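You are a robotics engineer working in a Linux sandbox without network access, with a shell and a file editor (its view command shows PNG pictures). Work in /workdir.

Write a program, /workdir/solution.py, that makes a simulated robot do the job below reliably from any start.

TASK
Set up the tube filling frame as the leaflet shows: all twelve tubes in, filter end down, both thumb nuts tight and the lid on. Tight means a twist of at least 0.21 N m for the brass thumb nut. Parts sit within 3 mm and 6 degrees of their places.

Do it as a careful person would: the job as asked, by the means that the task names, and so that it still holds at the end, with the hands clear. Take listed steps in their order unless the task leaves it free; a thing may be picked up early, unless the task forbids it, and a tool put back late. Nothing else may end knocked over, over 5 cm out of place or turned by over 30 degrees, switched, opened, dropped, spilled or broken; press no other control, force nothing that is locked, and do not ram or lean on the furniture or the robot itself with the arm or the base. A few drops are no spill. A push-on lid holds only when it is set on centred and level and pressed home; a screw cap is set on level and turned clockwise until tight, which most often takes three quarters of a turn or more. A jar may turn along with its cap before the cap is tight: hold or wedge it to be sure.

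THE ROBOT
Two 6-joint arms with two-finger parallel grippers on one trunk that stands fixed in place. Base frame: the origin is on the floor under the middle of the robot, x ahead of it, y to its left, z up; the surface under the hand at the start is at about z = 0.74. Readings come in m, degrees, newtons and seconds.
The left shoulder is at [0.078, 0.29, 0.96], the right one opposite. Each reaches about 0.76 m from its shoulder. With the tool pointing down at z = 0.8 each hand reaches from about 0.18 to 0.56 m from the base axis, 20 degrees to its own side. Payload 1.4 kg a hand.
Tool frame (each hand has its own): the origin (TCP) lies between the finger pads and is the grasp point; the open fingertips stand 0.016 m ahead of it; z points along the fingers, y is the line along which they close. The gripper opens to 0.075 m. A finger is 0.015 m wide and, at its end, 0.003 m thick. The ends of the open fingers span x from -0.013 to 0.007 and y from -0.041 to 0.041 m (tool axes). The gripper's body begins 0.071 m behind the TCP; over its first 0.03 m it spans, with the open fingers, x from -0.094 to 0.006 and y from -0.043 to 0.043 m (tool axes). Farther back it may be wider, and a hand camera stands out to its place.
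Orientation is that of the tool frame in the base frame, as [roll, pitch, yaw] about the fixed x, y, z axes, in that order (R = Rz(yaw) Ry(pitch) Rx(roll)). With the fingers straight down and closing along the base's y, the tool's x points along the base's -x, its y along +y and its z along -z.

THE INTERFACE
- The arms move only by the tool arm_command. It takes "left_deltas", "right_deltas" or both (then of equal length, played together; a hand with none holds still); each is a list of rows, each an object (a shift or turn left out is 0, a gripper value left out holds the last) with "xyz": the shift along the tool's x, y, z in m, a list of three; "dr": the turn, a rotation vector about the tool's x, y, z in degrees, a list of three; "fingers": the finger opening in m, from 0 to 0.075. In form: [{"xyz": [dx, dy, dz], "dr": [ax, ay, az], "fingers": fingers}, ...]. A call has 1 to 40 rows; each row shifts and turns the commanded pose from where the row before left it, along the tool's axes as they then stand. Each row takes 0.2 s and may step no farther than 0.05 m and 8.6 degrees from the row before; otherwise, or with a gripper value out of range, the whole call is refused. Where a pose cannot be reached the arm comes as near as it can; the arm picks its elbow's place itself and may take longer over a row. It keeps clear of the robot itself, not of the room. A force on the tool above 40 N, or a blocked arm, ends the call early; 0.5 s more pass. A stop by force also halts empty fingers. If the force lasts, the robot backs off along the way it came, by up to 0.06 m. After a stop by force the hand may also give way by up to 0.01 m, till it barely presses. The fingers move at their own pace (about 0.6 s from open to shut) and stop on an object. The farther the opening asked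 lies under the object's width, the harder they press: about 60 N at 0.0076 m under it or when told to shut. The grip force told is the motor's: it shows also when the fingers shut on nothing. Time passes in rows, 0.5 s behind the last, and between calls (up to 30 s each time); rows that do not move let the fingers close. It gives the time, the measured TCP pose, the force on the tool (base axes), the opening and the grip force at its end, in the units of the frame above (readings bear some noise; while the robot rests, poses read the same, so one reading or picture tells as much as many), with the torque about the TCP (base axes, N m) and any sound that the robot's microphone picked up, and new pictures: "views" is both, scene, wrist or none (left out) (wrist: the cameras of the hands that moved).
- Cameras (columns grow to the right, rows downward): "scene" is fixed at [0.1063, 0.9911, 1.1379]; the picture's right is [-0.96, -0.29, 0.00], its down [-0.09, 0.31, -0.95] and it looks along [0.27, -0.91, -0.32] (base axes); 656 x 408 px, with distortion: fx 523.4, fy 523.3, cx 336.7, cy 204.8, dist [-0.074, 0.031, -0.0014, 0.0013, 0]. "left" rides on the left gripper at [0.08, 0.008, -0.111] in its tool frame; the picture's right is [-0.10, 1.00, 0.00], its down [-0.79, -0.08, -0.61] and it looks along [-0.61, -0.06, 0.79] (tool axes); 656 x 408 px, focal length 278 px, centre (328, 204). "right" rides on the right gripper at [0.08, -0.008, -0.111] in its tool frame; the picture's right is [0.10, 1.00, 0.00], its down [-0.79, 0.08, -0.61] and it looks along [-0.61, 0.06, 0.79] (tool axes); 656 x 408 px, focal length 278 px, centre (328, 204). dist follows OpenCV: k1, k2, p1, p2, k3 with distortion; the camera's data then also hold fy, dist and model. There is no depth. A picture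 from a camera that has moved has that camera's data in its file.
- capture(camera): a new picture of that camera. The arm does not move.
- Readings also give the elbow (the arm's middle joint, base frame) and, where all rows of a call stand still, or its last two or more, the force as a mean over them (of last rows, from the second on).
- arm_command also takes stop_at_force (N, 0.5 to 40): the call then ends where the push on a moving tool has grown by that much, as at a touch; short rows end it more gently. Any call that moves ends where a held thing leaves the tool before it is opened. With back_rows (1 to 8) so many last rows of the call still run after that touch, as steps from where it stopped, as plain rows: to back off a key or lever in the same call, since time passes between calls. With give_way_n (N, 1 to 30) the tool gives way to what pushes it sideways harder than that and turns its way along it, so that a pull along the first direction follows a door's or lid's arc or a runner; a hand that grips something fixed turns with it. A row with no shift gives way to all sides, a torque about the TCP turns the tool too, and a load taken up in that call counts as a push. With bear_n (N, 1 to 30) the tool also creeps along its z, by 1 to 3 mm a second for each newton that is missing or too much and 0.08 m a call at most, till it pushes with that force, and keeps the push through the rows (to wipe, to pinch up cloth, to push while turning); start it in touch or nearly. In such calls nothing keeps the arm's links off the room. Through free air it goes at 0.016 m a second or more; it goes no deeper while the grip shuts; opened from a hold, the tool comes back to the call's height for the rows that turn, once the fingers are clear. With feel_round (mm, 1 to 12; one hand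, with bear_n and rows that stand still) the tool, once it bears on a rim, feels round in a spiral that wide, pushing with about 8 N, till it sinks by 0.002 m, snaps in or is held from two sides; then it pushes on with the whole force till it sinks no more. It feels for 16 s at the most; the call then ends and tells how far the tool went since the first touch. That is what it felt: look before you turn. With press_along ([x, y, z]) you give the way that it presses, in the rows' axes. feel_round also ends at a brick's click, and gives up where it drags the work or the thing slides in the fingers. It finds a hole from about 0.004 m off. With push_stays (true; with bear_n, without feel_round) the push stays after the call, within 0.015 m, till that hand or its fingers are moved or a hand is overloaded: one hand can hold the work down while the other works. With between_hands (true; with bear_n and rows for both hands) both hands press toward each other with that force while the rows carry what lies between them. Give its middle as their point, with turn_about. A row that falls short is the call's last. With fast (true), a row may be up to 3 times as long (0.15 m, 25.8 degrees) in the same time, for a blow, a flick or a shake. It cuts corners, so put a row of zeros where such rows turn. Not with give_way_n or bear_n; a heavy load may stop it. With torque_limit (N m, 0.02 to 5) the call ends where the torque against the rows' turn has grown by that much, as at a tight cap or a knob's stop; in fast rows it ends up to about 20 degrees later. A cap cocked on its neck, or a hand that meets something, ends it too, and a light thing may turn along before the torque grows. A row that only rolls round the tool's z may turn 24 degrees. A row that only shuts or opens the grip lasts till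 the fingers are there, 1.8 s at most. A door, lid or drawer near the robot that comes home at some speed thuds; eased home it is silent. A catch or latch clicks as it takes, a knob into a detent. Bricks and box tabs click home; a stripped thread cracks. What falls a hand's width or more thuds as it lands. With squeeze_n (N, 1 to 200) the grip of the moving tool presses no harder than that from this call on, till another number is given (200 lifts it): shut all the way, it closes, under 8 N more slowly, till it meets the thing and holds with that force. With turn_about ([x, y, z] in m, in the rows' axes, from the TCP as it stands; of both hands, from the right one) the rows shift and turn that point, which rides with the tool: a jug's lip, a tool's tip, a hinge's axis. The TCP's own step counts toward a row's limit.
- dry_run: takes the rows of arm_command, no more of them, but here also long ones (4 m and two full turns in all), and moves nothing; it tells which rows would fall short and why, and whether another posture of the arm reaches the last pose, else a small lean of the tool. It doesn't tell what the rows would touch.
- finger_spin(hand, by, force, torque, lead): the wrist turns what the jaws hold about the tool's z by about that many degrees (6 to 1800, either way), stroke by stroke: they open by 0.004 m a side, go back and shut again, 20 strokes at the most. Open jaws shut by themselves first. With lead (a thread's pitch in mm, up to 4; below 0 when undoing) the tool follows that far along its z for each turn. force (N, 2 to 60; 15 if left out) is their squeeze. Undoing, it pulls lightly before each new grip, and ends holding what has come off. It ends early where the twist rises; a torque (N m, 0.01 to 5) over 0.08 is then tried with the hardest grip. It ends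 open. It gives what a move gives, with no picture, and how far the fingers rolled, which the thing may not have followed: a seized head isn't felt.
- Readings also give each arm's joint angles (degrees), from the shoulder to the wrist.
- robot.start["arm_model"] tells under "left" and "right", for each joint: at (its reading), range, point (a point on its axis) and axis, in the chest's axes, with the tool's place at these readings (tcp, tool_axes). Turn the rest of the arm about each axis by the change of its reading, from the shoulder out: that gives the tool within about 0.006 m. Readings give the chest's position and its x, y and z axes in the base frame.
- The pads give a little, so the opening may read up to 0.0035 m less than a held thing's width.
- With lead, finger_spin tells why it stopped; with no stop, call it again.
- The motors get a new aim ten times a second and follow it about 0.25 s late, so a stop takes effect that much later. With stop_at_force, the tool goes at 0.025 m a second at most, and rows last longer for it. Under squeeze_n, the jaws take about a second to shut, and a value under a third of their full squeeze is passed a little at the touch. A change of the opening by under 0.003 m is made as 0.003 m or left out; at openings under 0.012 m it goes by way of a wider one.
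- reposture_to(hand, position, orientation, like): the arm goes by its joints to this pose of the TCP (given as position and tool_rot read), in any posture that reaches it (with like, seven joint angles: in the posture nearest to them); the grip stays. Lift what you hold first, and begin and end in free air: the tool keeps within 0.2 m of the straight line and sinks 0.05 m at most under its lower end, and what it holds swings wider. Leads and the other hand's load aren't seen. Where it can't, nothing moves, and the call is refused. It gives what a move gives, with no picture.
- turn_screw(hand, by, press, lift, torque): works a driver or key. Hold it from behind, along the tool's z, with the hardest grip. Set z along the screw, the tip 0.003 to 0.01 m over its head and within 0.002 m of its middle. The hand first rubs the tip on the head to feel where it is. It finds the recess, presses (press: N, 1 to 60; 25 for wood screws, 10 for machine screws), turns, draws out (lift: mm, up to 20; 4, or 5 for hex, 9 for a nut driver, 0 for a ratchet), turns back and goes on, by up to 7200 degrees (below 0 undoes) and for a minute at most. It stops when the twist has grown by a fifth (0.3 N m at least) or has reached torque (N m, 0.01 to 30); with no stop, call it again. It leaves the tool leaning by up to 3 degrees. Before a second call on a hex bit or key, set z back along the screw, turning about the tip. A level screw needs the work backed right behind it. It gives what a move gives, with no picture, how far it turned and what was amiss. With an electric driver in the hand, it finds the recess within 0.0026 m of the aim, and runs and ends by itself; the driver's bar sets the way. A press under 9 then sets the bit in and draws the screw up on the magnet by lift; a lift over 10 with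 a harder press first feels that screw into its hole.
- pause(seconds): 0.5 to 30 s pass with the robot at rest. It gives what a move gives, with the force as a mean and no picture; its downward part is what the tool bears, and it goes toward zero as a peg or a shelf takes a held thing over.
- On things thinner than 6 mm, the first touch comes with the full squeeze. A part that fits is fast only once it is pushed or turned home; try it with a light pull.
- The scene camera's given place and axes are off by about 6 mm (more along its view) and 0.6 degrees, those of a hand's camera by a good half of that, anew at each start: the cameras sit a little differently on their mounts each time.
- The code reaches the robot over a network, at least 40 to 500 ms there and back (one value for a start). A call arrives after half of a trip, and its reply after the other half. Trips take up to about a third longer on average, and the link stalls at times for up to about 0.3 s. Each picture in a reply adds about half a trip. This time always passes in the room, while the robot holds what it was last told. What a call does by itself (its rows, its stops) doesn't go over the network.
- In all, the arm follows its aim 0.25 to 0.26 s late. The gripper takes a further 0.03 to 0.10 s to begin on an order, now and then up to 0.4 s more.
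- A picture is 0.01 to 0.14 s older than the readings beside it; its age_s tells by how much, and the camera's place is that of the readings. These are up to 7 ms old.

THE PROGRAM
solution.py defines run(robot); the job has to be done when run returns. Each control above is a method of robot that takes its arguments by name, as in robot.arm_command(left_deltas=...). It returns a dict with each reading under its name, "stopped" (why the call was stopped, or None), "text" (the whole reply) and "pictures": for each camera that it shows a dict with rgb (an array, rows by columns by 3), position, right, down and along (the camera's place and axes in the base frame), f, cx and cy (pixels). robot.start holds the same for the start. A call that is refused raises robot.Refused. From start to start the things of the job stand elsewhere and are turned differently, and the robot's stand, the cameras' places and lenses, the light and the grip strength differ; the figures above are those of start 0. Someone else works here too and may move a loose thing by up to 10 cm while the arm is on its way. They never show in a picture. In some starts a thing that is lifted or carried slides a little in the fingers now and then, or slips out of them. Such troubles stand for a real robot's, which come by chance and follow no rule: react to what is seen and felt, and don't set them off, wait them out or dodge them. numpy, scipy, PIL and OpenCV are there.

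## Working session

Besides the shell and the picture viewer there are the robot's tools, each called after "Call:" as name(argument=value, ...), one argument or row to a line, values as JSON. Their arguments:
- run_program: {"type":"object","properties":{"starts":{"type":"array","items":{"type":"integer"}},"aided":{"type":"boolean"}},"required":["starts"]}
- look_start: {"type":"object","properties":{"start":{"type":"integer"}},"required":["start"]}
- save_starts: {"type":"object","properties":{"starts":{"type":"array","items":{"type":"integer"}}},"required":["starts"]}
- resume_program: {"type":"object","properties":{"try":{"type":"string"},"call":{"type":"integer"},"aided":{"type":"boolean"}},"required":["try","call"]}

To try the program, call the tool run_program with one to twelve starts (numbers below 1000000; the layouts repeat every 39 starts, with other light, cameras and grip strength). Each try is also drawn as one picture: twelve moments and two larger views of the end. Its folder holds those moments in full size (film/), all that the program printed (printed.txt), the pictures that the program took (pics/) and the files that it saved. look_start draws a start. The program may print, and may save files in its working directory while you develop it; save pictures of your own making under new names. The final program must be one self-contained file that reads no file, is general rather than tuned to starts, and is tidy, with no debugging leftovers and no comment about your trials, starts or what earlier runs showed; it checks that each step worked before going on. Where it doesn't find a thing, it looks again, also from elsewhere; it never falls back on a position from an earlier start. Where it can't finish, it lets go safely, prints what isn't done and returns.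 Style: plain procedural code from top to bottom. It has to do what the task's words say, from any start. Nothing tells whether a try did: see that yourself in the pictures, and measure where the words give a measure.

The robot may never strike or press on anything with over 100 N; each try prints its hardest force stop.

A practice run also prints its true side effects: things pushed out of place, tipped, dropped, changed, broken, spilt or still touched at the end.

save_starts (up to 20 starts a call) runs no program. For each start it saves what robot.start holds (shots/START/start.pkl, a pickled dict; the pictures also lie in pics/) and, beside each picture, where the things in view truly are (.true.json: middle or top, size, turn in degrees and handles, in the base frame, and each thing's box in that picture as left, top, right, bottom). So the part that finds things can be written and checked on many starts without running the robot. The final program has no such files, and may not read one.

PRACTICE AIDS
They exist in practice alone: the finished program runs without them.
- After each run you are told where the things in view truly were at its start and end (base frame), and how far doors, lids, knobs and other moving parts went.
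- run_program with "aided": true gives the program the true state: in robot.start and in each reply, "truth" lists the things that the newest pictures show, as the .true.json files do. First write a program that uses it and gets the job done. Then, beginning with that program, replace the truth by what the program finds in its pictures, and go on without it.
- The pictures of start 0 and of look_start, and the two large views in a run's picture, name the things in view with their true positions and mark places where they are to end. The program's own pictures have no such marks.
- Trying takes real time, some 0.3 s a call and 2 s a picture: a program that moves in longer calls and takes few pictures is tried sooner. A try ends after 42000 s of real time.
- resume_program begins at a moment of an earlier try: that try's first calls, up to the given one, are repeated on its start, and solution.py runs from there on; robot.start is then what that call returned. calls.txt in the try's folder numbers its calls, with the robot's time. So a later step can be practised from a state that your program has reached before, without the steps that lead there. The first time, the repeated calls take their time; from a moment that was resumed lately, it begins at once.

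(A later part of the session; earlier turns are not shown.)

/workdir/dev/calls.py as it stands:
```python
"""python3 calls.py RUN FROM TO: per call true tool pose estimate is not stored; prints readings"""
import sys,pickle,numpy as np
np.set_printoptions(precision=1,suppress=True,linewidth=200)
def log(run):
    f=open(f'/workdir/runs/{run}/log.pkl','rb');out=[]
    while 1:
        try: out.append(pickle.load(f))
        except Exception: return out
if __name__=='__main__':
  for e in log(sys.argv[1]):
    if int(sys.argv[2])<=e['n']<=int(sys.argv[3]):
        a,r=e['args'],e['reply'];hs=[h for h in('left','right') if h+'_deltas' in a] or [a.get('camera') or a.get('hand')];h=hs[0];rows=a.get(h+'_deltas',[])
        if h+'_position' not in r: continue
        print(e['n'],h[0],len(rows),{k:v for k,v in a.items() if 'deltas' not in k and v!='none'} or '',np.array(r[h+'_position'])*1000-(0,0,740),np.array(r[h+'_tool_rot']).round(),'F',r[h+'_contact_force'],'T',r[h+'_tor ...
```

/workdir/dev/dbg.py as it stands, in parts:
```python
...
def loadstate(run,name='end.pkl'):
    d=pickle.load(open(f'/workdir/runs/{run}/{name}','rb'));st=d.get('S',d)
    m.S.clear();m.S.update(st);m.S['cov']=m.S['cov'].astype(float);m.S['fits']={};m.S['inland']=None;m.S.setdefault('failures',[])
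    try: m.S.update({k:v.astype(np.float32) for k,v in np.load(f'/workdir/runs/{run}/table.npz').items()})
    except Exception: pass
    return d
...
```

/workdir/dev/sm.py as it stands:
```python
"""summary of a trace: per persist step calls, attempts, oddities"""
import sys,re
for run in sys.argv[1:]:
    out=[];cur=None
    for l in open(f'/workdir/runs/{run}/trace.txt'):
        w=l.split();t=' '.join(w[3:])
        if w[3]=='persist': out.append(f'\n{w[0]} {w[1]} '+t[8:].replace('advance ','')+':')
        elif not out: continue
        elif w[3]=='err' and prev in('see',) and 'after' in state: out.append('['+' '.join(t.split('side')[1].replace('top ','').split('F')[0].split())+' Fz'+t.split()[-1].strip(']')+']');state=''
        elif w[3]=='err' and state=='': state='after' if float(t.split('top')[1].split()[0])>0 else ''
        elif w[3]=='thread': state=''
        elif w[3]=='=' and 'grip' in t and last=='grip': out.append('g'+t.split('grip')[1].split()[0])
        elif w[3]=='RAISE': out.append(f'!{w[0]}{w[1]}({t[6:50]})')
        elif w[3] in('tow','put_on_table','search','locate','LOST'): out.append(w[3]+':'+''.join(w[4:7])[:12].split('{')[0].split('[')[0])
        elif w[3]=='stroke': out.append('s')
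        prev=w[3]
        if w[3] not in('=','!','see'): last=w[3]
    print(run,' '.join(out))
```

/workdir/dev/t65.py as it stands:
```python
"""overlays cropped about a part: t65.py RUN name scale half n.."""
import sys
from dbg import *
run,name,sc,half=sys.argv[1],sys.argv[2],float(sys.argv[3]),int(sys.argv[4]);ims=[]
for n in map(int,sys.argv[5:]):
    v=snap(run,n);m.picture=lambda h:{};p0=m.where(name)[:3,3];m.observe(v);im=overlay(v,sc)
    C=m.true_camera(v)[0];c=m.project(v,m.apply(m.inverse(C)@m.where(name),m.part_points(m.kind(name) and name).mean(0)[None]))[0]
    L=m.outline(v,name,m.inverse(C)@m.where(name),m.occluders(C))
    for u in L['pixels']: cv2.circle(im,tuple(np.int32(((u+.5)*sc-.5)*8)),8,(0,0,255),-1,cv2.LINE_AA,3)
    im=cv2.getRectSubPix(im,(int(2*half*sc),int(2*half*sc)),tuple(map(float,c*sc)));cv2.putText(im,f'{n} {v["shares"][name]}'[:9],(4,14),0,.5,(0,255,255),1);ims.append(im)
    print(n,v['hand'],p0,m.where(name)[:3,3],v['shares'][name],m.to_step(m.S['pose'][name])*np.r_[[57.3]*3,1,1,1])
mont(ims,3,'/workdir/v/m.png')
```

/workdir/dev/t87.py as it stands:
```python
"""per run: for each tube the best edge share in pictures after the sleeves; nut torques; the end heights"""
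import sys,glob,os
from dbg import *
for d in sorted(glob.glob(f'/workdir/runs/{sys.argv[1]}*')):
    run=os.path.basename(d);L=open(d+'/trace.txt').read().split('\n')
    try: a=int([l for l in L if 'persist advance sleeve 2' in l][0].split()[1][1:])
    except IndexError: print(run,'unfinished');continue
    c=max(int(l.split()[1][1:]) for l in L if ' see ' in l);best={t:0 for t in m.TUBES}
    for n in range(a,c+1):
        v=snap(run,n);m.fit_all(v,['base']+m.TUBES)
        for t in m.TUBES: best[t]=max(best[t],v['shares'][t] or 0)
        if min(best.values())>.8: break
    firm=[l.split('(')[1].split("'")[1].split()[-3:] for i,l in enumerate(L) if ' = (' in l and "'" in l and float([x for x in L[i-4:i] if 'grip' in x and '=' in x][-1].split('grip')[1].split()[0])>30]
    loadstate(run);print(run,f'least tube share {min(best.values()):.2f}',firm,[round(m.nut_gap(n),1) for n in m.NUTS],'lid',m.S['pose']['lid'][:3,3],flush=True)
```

```bash
cd /workdir/dev; export PYTHONPATH=.:$PYTHONPATH; grep -A4 "stroke" ../runs/048_start353/trace.txt | tail -8 | cut -c1-220; python3 t65.py 048_start353 "nut 1" 4 55 199 201 203 204 205 206
```

```text
c691 p253 t1793     grip left nut 2 False
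c692 p253 t1796      = None open 27.4 grip 16.1 F [1.6, -1.1, 1.5] T [0.05, 0.18, 0.01]
c694 p253 t1806     = (np.float64(3.4), '0.23') open 39.1 G 0.1 F [-0.4, 0.7, -2.3] T [-0.02, 0.05, 0.06]
c694 p253 t1806    stroke left nut 2 #40 0.4
c695 p254 t1813      see l 4 bad:  
c696 p254 t1814     grip left nut 2 True
c697 p254 t1816      = None open 27.0 grip 52.3 F [-0.6, 1.3, 1.0] T [-0.08, -0.02, -0.02]
c702 p254 t1826     = (np.float64(0.4), '0.30 0.46 0.37 0.45') open 38.8 G 0.1 F [-2.6, 1.3, -0.2] T [0.04, 0.02, 0.05]
199 right [332.29 -29.6  158.24] [331.63 -28.64 158.45] 0.7686092327318451 [150.71 -87.21 -13.11   1.76  -0.13  31.27]
201 left [327.8  -27.21 154.73] [327.69 -27.05 154.24] 0.5333333333333333 [150.71 -87.21 -13.05   1.87  -0.17  31.36]
203 left [329.35 -26.89 155.85] [328.29 -27.5  154.95] 0.5777777777777777 [150.83 -87.29 -12.94   1.34   0.02  31.26]
204 right [328.29 -26.98 155.49] [328.1  -26.57 155.72] 0.8397845641200931 [150.83 -87.29 -12.91   1.58   0.07  31.06]
205 left [329.56 -27.43 155.76] [329.12 -27.98 155.99] 0.5777777777777777 [150.82 -87.28 -12.92   1.57   0.06  31.09]
206 right [330.28 -29.61 157.16] [330.31 -29.59 157.16] 0.5378568910199932 [150.83 -87.29 -12.92   1.54   0.06  31.09]
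```

View /workdir/v/m.png

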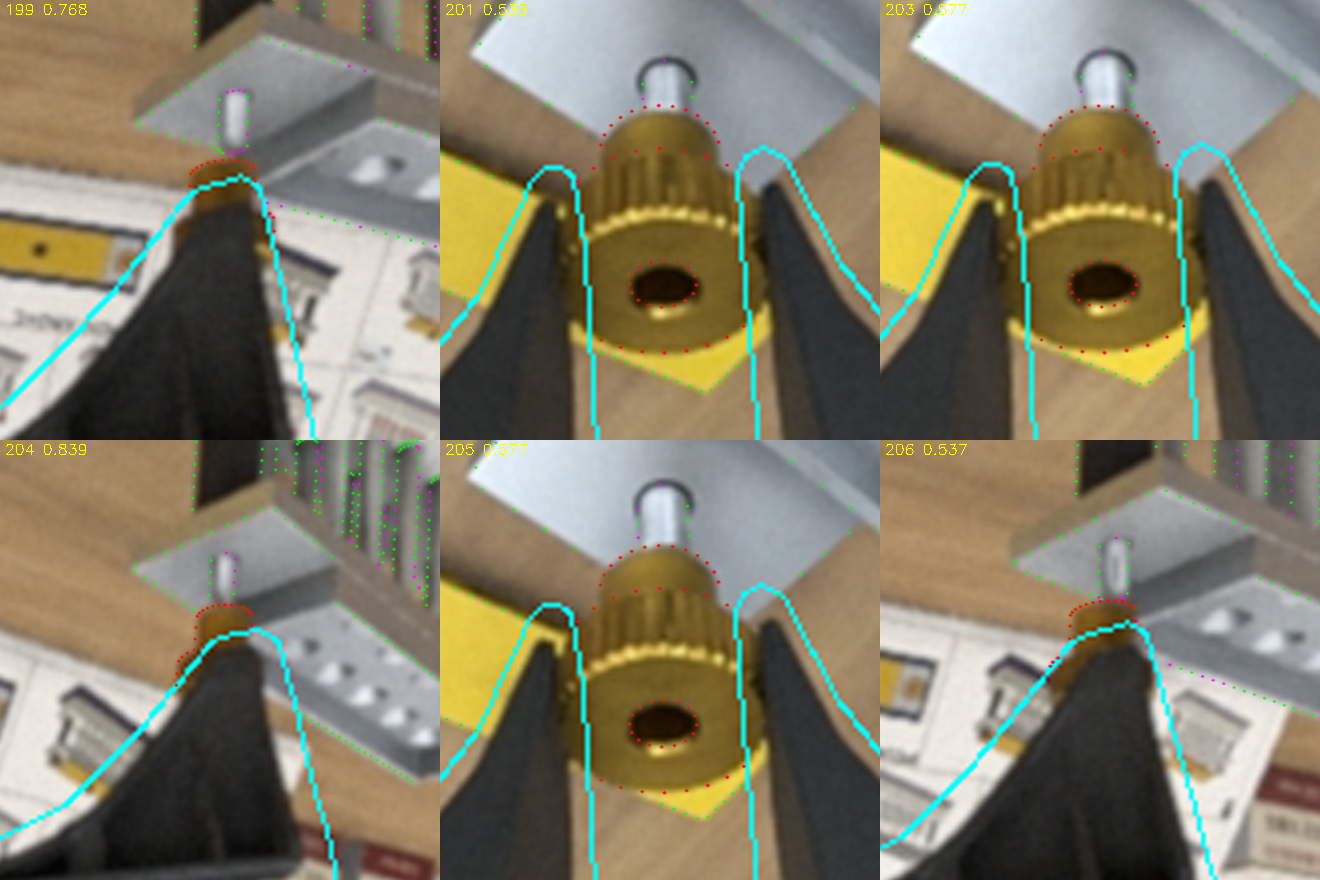

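```bash
cd /workdir/dev; export PYTHONPATH=.:$PYTHONPATH; python3 - <<'EOF'
s=open('t87.py').read()
i=s.index('    firm=');j=s.index('    loadstate(run);print')
s=s[:i]+'''    firm=[' '.join(L[i+2].split("'")[1].split()[-3:]) for i,l in enumerate(L) if 'grip' in l and 'nut' in l and l.endswith('True') and "'" in L[i+2]]\n'''+s[j:]
open('t87.py','w').write(s)
EOF
python3 t87.py 048
```

```text
048_start327 least tube share 0.83 ['0.34 0.50 0.57', '0.39 0.44 0.55'] [np.float64(-0.2), np.float64(0.0)] lid [ 0.25  0.26 16.  ]
048_start328 least tube share 0.86 ['0.40 0.39 0.50', '0.35 0.41 0.48'] [np.float64(0.0), np.float64(-0.1)] lid [ 0.57  0.33 15.63]
048_start329 least tube share 0.80 ['0.34 0.39 0.48', '0.32 0.47 0.54'] [np.float64(-0.2), np.float64(0.3)] lid [ 0.72 -0.83 16.12]
048_start330 least tube share 0.85 ['0.31 0.44 0.39', '0.31 0.40 0.46'] [np.float64(0.1), np.float64(-0.1)] lid [ 0.13 -0.08 16.22]
048_start331 least tube share 0.88 ['and 3.0 degrees)', '0.30 0.44 0.48'] [np.float64(-0.1), np.float64(0.1)] lid [ 0.51 -0.5  15.88]
048_start333 least tube share 0.89 ['0.34 0.44 0.45', '0.30 0.45 0.51'] [np.float64(0.0), np.float64(0.1)] lid [ 0.77  0.51 16.56]
048_start334 least tube share 0.86 ['0.30 0.46 0.51', '0.34 0.44 0.50'] [np.float64(-0.1), np.float64(-0.0)] lid [-0.66  0.93 16.  ]
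048_start335 least tube share 0.80 ['0.33 0.42 0.48', '0.28 0.45 0.54'] [np.float64(0.2), np.float64(0.3)] lid [-0.11 -0.82 16.49]
048_start336 least tube share 0.85 ['0.34 0.51 0.58', '0.38 0.44 0.53'] [np.float64(-0.2), np.float64(-0.2)] lid [-0.35 -0.71 16.6 ]
048_start339 least tube share 0.87 ['0.38 0.50 0.53', '0.35 0.45 0.47'] [np.float64(-0.2), np.float64(0.1)] lid [-0.24  0.31 16.6 ]
048_start340 least tube share 0.84 ['0.36 0.47 0.56', '0.38 0.36 0.62'] [np.float64(-0.3), np.float64(0.2)] lid [ 0.47  0.77 16.53]
048_start353 least tube share 0.83 ['0.39 0.46 0.45', '0.46 0.37 0.45'] [np.float64(0.1), np.float64(-0.3)] lid [-0.1  -0.02 16.39]
```

```bash
cd /workdir/dev; export PYTHONPATH=.:$PYTHONPATH; grep -B4 -A6 "3.0 degrees" ../runs/048_start331/trace.txt | cut -c1-260; cat ../runs/048_*/trace.txt ../runs/047_*/trace.txt | grep ' ! ' | sed 's/^[^!]*! //; s/[0-9.]\+/N/g' | cut -c1-130 | sort | uniq -c | sort -rn | head -20; python3 sm.py 048_start334 048_start340 | cut -c1-200 | grep -v "^c[0-9]* p[0-9]* tube [0-9]*: g[0-9.]* \[[^]]*\] $"
```

```text
c634 p235 t1263    stroke right nut 1 #40 0.4
c635 p236 t1269      see r 12 bad:  
c636 p236 t1270     grip right nut 1 True
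c637 p236 t1272      = None open 26.7 grip 54.9 F [2.5, 3.1, 0.5] T [0.02, -0.12, -0.01]
c641 p236 t1280       ! right hand out of reach, approached as far as the arm can: row 1 (row 1: the arm can't take that pose from this posture; short by 0.0 m and 3.0 degrees)
c642 p236 t1281     = (np.float64(0.2), '0.30 0.45 0.55') open 38.7 G 0.1 F [-0.6, 0.0, 0.1] T [0.0, -0.02, 0.04]
c643 p237 t1285     see r 6 bad: pad 
c644 p237 t1287  persist tighten nut 2
c644 p237 t1287   tighten nut 2
c646 p238 t1295     see l 5 bad:  
c650 p238 t1300    stroke left nut 2 #23
      6 right hand out of reach, approached as far as the arm can: row N (row N: joint N at its end (N is at the shoulder); short by N m a
      3 stopped in row N (left hand): the held thing left the tool; the commanded pose is now the measured one
      1 stopped in row N (left hand): the force on the tool changed by as much as was asked; the commanded pose now lies on the row's line
      1 stopped in row N (left hand): the arm was blocked; the commanded pose is now the measured one
      1 right hand out of reach, approached as far as the arm can: row N (row N: the arm can't take that pose from this posture; short by 
      1 heard: thud | stopped in row N (right hand): the held thing left the tool; the commanded pose is now the measured one
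048_start334 
c17 p16 station_base: g16.0 put_on_table:rightnut2 g15.2 put_on_table:rightsleeve2 tow:base-112 g53.2 tow:base-112 g53.4 tow:base112 g53.3 tow:base112 g53.0 tow:base-112 g52.9 
c121 p34 pad: g52.6 put_on_table:leftblock tow:pad-112 tow:pad-112 g53.0 [0.8 -1.5 Fz1.4] [0.9 -11.5 Fz0.5] 
c204 p55 block: g53.2 [0.9 -15.5 Fz-2.5] 
c254 p76 tube 9: g47.9 [2.4 -0.5 Fz12.7] [0.1 -7.5 Fz-0.5] 
c302 p92 tube 7: g46.8 [2.8 -0.6 Fz11.3] [0.6 -7.8 Fz0.7] 
c431 p141 tube 10: g47.2 [2.4 -0.4 Fz14.9] [3.5 -0.4 Fz12.5] [0.7 -7.7 Fz] 
c488 p163 tube 8: g46.7 [2.6 -0.6 Fz13.6] [3.7 -0.3 Fz14.7] [0.6 -9.0 Fz1.3] 
c624 p213 sleeve 1: g16.1 [0.8 -8.0 Fz1.8] 
c644 p221 sleeve 2: g15.5 [0.6 -11.6 Fz0.9] 
c677 p231 tray: tow:tray112 g53.4 [0.6 -9.6 Fz-1.1] 
c725 p243 nut 1: g15.8 [2.8 -0.1 Fz14.2] [0.1 -8.1 Fz1.1] 
c760 p256 nut 2: g16.1 [0.1 -9.1 Fz0.7] 
c791 p267 tighten nut 1: s g15.8 s g16.1 s g16.0 s g16.0 s g16.2 s g15.9 s g16.1 s g15.9 s g16.1 s g16.2 s g15.7 s g16.0 s g52.4 
c859 p282 tighten nut 2: s g16.5 s g15.5 s g15.6 s g16.2 s g15.5 s g16.0 s g16.1 s g16.4 s g16.2 s g15.6 s g16.0 s g16.0 s g16.6 s g53.0 
c940 p298 lid: g15.6 [1.2 -5.6 Fz]
048_start340 
c17 p16 station_base: tow:base-112 g59.9 tow:base112 g59.3 tow:base112 g59.0 locate:nut1 
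c60 p23 pad: tow:pad112 g58.5 put_on_table:leftpad g59.2 [0.5 -9.3 Fz1.2] 
c114 p39 block: g58.8 [1.0 -10.9 Fz-2.4] 
c178 p61 tube 3: g19.1 [3.2 -0.8 Fz12.7] [0.8 -7.3 Fz1.4] 
c235 p85 tube 7: g52.3 [2.2 -1.2 Fz13.9] [0.6 -10.3 Fz1.9] 
c266 p98 tube 9: g18.4 [3.9 0.7 Fz9.9] [0.8 -8.4 Fz2.1] 
c308 p113 tube 2: g17.9 [4.5 -0.5 Fz12.6] [0.2 -9.7 Fz3.5] 
c475 p181 sleeve 1: g17.3 [0.6 -9.2 Fz0.4] 
c497 p189 sleeve 2: g16.9 [0.8 -11.4 Fz] 
c527 p200 tray: tow:tray112 g59.3 [2.0 0.9 Fz4.2] [1.2 -11.8 Fz-1.7] 
c597 p219 nut 1: g16.9 [3.1 -1.5 Fz14.1] [0.5 -8.1 Fz1.7] 
c634 p235 nut 2: g17.5 [0.6 -9.3 Fz2.5] 
c650 p243 tighten nut 1: s g17.3 s g16.7 s g16.6 s g16.4 s g17.6 s g17.8 s g16.5 s g16.2 s g17.7 s g17.2 s g17.5 s g16.5 s g59.1 
c717 p258 tighten nut 2: s g17.3 s g17.3 s g16.6 s g17.2 s g17.2 s g17.4 s g16.0 s g16.2 s g16.2 s g16.2 s g16.6 s g16.1 s g58.7 
c788 p273 lid: g16.5 [2.6 0.7 Fz] [6.0 -1.9 Fz10.5] [0.7 -6.4 Fz3.1]
```

```bash
cd /workdir/dev; export PYTHONPATH=.:$PYTHONPATH; python3 calls.py 048_start334 254 302 | cut -c1-190 | head -34; python3 calls.py 048_start340 178 200 | cut -c1-190 | head -16
```

```text
254 l 7 {'views': 'wrist'} [432.3 -54.2 176.4] [177.  22. 134.] F [-5.6, 4.8, -2.2] T [-0.08, -0.02, -0.02] o19.1 0.0 
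255 l 2  [432.7 -54.7 184.7] [177.  22. 133.] F [-4.7, 5.5, -2.8] T [-0.06, -0.02, 0.02] o19.1 0.1 
256 l 20 {'views': 'wrist'} [429.3 242.5 150.4] [177.  15. 160.] F [-1.1, 0.3, 2.0] T [0.05, 0.05, 0.11] o22.0 0.1 
257 l 7  [432.6 243.1 125.1] [178.  15. 160.] F [-0.2, 0.1, 1.7] T [0.05, 0.02, -0.03] o22.0 0.0 
258 l 8  [433.  241.7 102.5] [178.  15. 160.] F [-1.7, 0.6, 1.3] T [0.0, 0.06, -0.02] o22.0 0.0 
259 l 5  [433.1 242.2  95.9] [177.  15. 160.] F [-0.7, 0.4, 2.4] T [-0.03, 0.09, 0.01] o22.0 0.0 
260 l 6 {'squeeze_n': 22} [434.  241.8  95.7] [177.  15. 159.] F [2.0, -0.4, 3.9] T [-0.06, 0.03, 0.02] o6.8 47.9 
261 l 7  [433.3 243.  125. ] [177.  15. 159.] F [0.5, -0.4, -2.4] T [-0.05, -0.03, 0.0] o6.8 47.3 
262 l 9 {'views': 'wrist'} [433.5 243.8 219.8] [177.  15. 160.] F [0.1, 0.3, -2.2] T [-0.05, -0.04, 0.02] o6.8 47.5 
263 l 20 {'views': 'wrist'} [433.  -22.9 210.1] [178.  15. 133.] F [-6.6, 5.9, -1.1] T [-0.06, -0.01, -0.08] o6.8 47.6 
264 l 9  [439.6 -27.8 151.9] [178.  15. 133.] F [4.2, -4.5, 1.1] T [0.04, 0.05, -0.02] o6.8 47.6 
265 l 1  [439.6 -28.7 149.6] [178.  15. 133.] F [-5.8, 5.5, -1.4] T [0.01, 0.05, 0.01] o6.8 47.4 
266 l 1  [440.6 -30.2 148.6] [178.  15. 133.] F [-6.6, 5.7, -0.7] T [-0.01, 0.04, -0.01] o6.8 47.6 
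267 l 1  [441.  -31.4 150.4] [178.  16. 133.] F [-3.5, 4.3, -2.1] T [-0.01, -0.04, -0.03] o6.8 47.4 
268 l 1  [439.  -28.6 147.5] [178.  15. 133.] F [7.2, -5.9, 0.5] T [-0.01, 0.02, -0.03] o6.8 47.5 
269 l 1  [440.3 -31.6 150.6] [177.  16. 133.] F [-1.8, 2.2, -1.6] T [-0.05, -0.01, -0.03] o6.8 47.1 
271 r 8 {'views': 'wrist'} [ 347.6 -238.6  167.5] [ 179.   29. -173.] F [-2.1, -0.8, -1.5] T [0.05, -0.06, 0.04] o0.0 40.8 
272 l 1  [439.  -29.6 149. ] [177.  15. 133.] F [-2.6, 2.4, -1.8] T [-0.02, 0.0, -0.04] o6.8 47.1 
274 l 9 {'views': 'wrist'} [436.4 -28.2 144.8] [177.  15. 133.] F [3.8, -3.9, 12.7] T [0.05, 0.17, -0.03] o6.8 47.5 
276 l 5  [436.5 -27.6 151.1] [177.  15. 133.] F [-5.9, 5.0, -2.5] T [-0.06, -0.03, 0.01] o6.8 47.3 
277 l 1  [438.6 -30.4 149.8] [177.  15. 133.] F [-6.2, 6.6, -1.8] T [-0.06, -0.06, -0.04] o6.8 47.9 
280 l 1  [439.  -29.3 148.9] [177.  15. 133.] F [-6.2, 4.9, -1.0] T [-0.05, -0.01, 0.0] o6.8 47.8 
281 l 1  [438.3 -31.4 148.6] [177.  15. 133.] F [-7.1, 6.9, -0.8] T [-0.02, -0.01, -0.04] o6.8 47.7 
282 l 1  [439.4 -29.3 148.5] [177.  15. 134.] F [1.2, -1.1, -1.2] T [-0.02, 0.0, -0.03] o6.8 47.6 
283 l 1  [439.4 -31.3 149.3] [177.  15. 133.] F [-6.2, 5.2, -1.4] T [-0.05, 0.0, -0.06] o6.8 47.2 
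285 l 1  [437.8 -28.8 147.4] [177.  14. 133.] F [5.9, -6.4, 0.9] T [-0.01, 0.03, -0.03] o6.8 47.7 
286 l 5  [440.1 -31.6 149.9] [178.  16. 133.] F [7.2, -6.6, 1.3] T [0.05, 0.03, 0.04] o6.8 46.9 
287 l 1  [440.6 -29.8 151.1] [178.  16. 133.] F [5.0, -4.7, 0.2] T [0.02, 0.01, 0.05] o6.8 47.5 
288 l 1  [441.1 -31.2 151. ] [178.  16. 133.] F [-6.2, 5.3, -1.1] T [-0.01, -0.02, -0.02] o6.8 46.9 
289 l 1  [441.6 -30.5 151.3] [178.  16. 133.] F [-2.3, 1.3, -1.5] T [-0.01, -0.07, 0.01] o6.8 46.9 
291 l 1  [440.2 -28.8 149.5] [178.  16. 133.] F [6.4, -4.9, 1.0] T [0.0, 0.02, 0.0] o6.8 47.5 
293 l 1  [439.4 -27.3 148.7] [178.  16. 133.] F [6.4, -6.0, 0.3] T [0.06, 0.03, 0.0] o6.8 47.7 
294 l 1  [439.7 -26.9 150.4] [178.  16. 133.] F [5.4, -5.9, 0.5] T [0.07, 0.01, 0.02] o6.8 47.1 
295 l 1  [438.7 -27.3 147.8] [178.  16. 133.] F [3.0, -3.8, 1.4] T [0.05, 0.03, 0.0] o6.8 48.0 
178 l 7 {'views': 'wrist'} [363.6 -97.  190.5] [-180.   20.  133.] F [-0.7, 1.0, -0.5] T [-0.03, 0.03, 0.05] o19.0 0.0 
179 l 3  [364.  -98.  207.2] [-180.   20.  133.] F [-5.3, 6.9, -2.0] T [-0.08, -0.02, 0.01] o19.0 0.2 
180 l 14 {'views': 'wrist'} [342.4 261.2 160.3] [180.  20. 178.] F [3.8, -0.8, -0.3] T [-0.01, 0.04, -0.05] o22.1 0.0 
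181 l 7  [342.2 262.5 131.5] [180.  20. 178.] F [-1.1, -0.4, 2.0] T [0.04, 0.06, 0.07] o22.1 0.1 
182 l 8  [340.5 261.2 108.1] [180.  20. 178.] F [-1.2, 0.6, 2.2] T [-0.07, 0.08, 0.02] o22.1 0.0 
183 l 5  [341.9 261.9 100.5] [180.  20. 178.] F [-0.4, 0.2, 2.6] T [0.03, 0.04, -0.01] o22.1 0.1 
184 l 6 {'squeeze_n': 22} [341.2 261.4  98.7] [180.  20. 178.] F [-0.1, -0.5, 0.5] T [0.01, 0.03, 0.02] o7.0 19.1 
185 l 7  [342.5 260.8 130.4] [180.  20. 178.] F [0.7, -0.8, -2.3] T [0.02, -0.07, 0.03] o7.0 19.0 
186 l 9 {'views': 'wrist'} [346.2 260.9 227.4] [180.  20. 178.] F [0.0, 0.2, -2.4] T [0.01, -0.07, 0.04] o7.0 18.8 
187 l 16 {'views': 'wrist'} [378.6 -74.2 242.7] [-180.   20.  132.] F [-3.9, 4.0, -1.5] T [-0.02, -0.04, 0.06] o7.0 18.7 
188 l 13  [377.2 -71.9 153.3] [-180.   19.  133.] F [2.6, -2.4, 1.3] T [0.08, 0.05, -0.02] o7.0 18.5 
189 l 1  [380.5 -73.4 155.5] [-180.   20.  133.] F [-4.8, 5.0, -0.9] T [0.04, -0.05, -0.01] o7.0 18.7 
190 l 1  [378.1 -71.9 151.9] [-180.   19.  133.] F [-4.4, 4.6, -1.2] T [0.0, -0.02, 0.02] o7.0 19.3 
191 l 1  [380.6 -72.8 152.5] [-180.   20.  133.] F [-2.0, -0.1, 0.0] T [0.02, -0.02, -0.03] o7.0 19.1 
192 l 1  [379.1 -72.4 152. ] [-180.   20.  133.] F [4.2, -5.1, 0.7] T [0.02, -0.03, -0.02] o7.0 19.4 
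195 l 1  [380.  -71.8 152.6] [-180.   20.  133.] F [4.4, -5.6, 0.3] T [0.04, -0.01, 0.01] o7.0 19.2 
```

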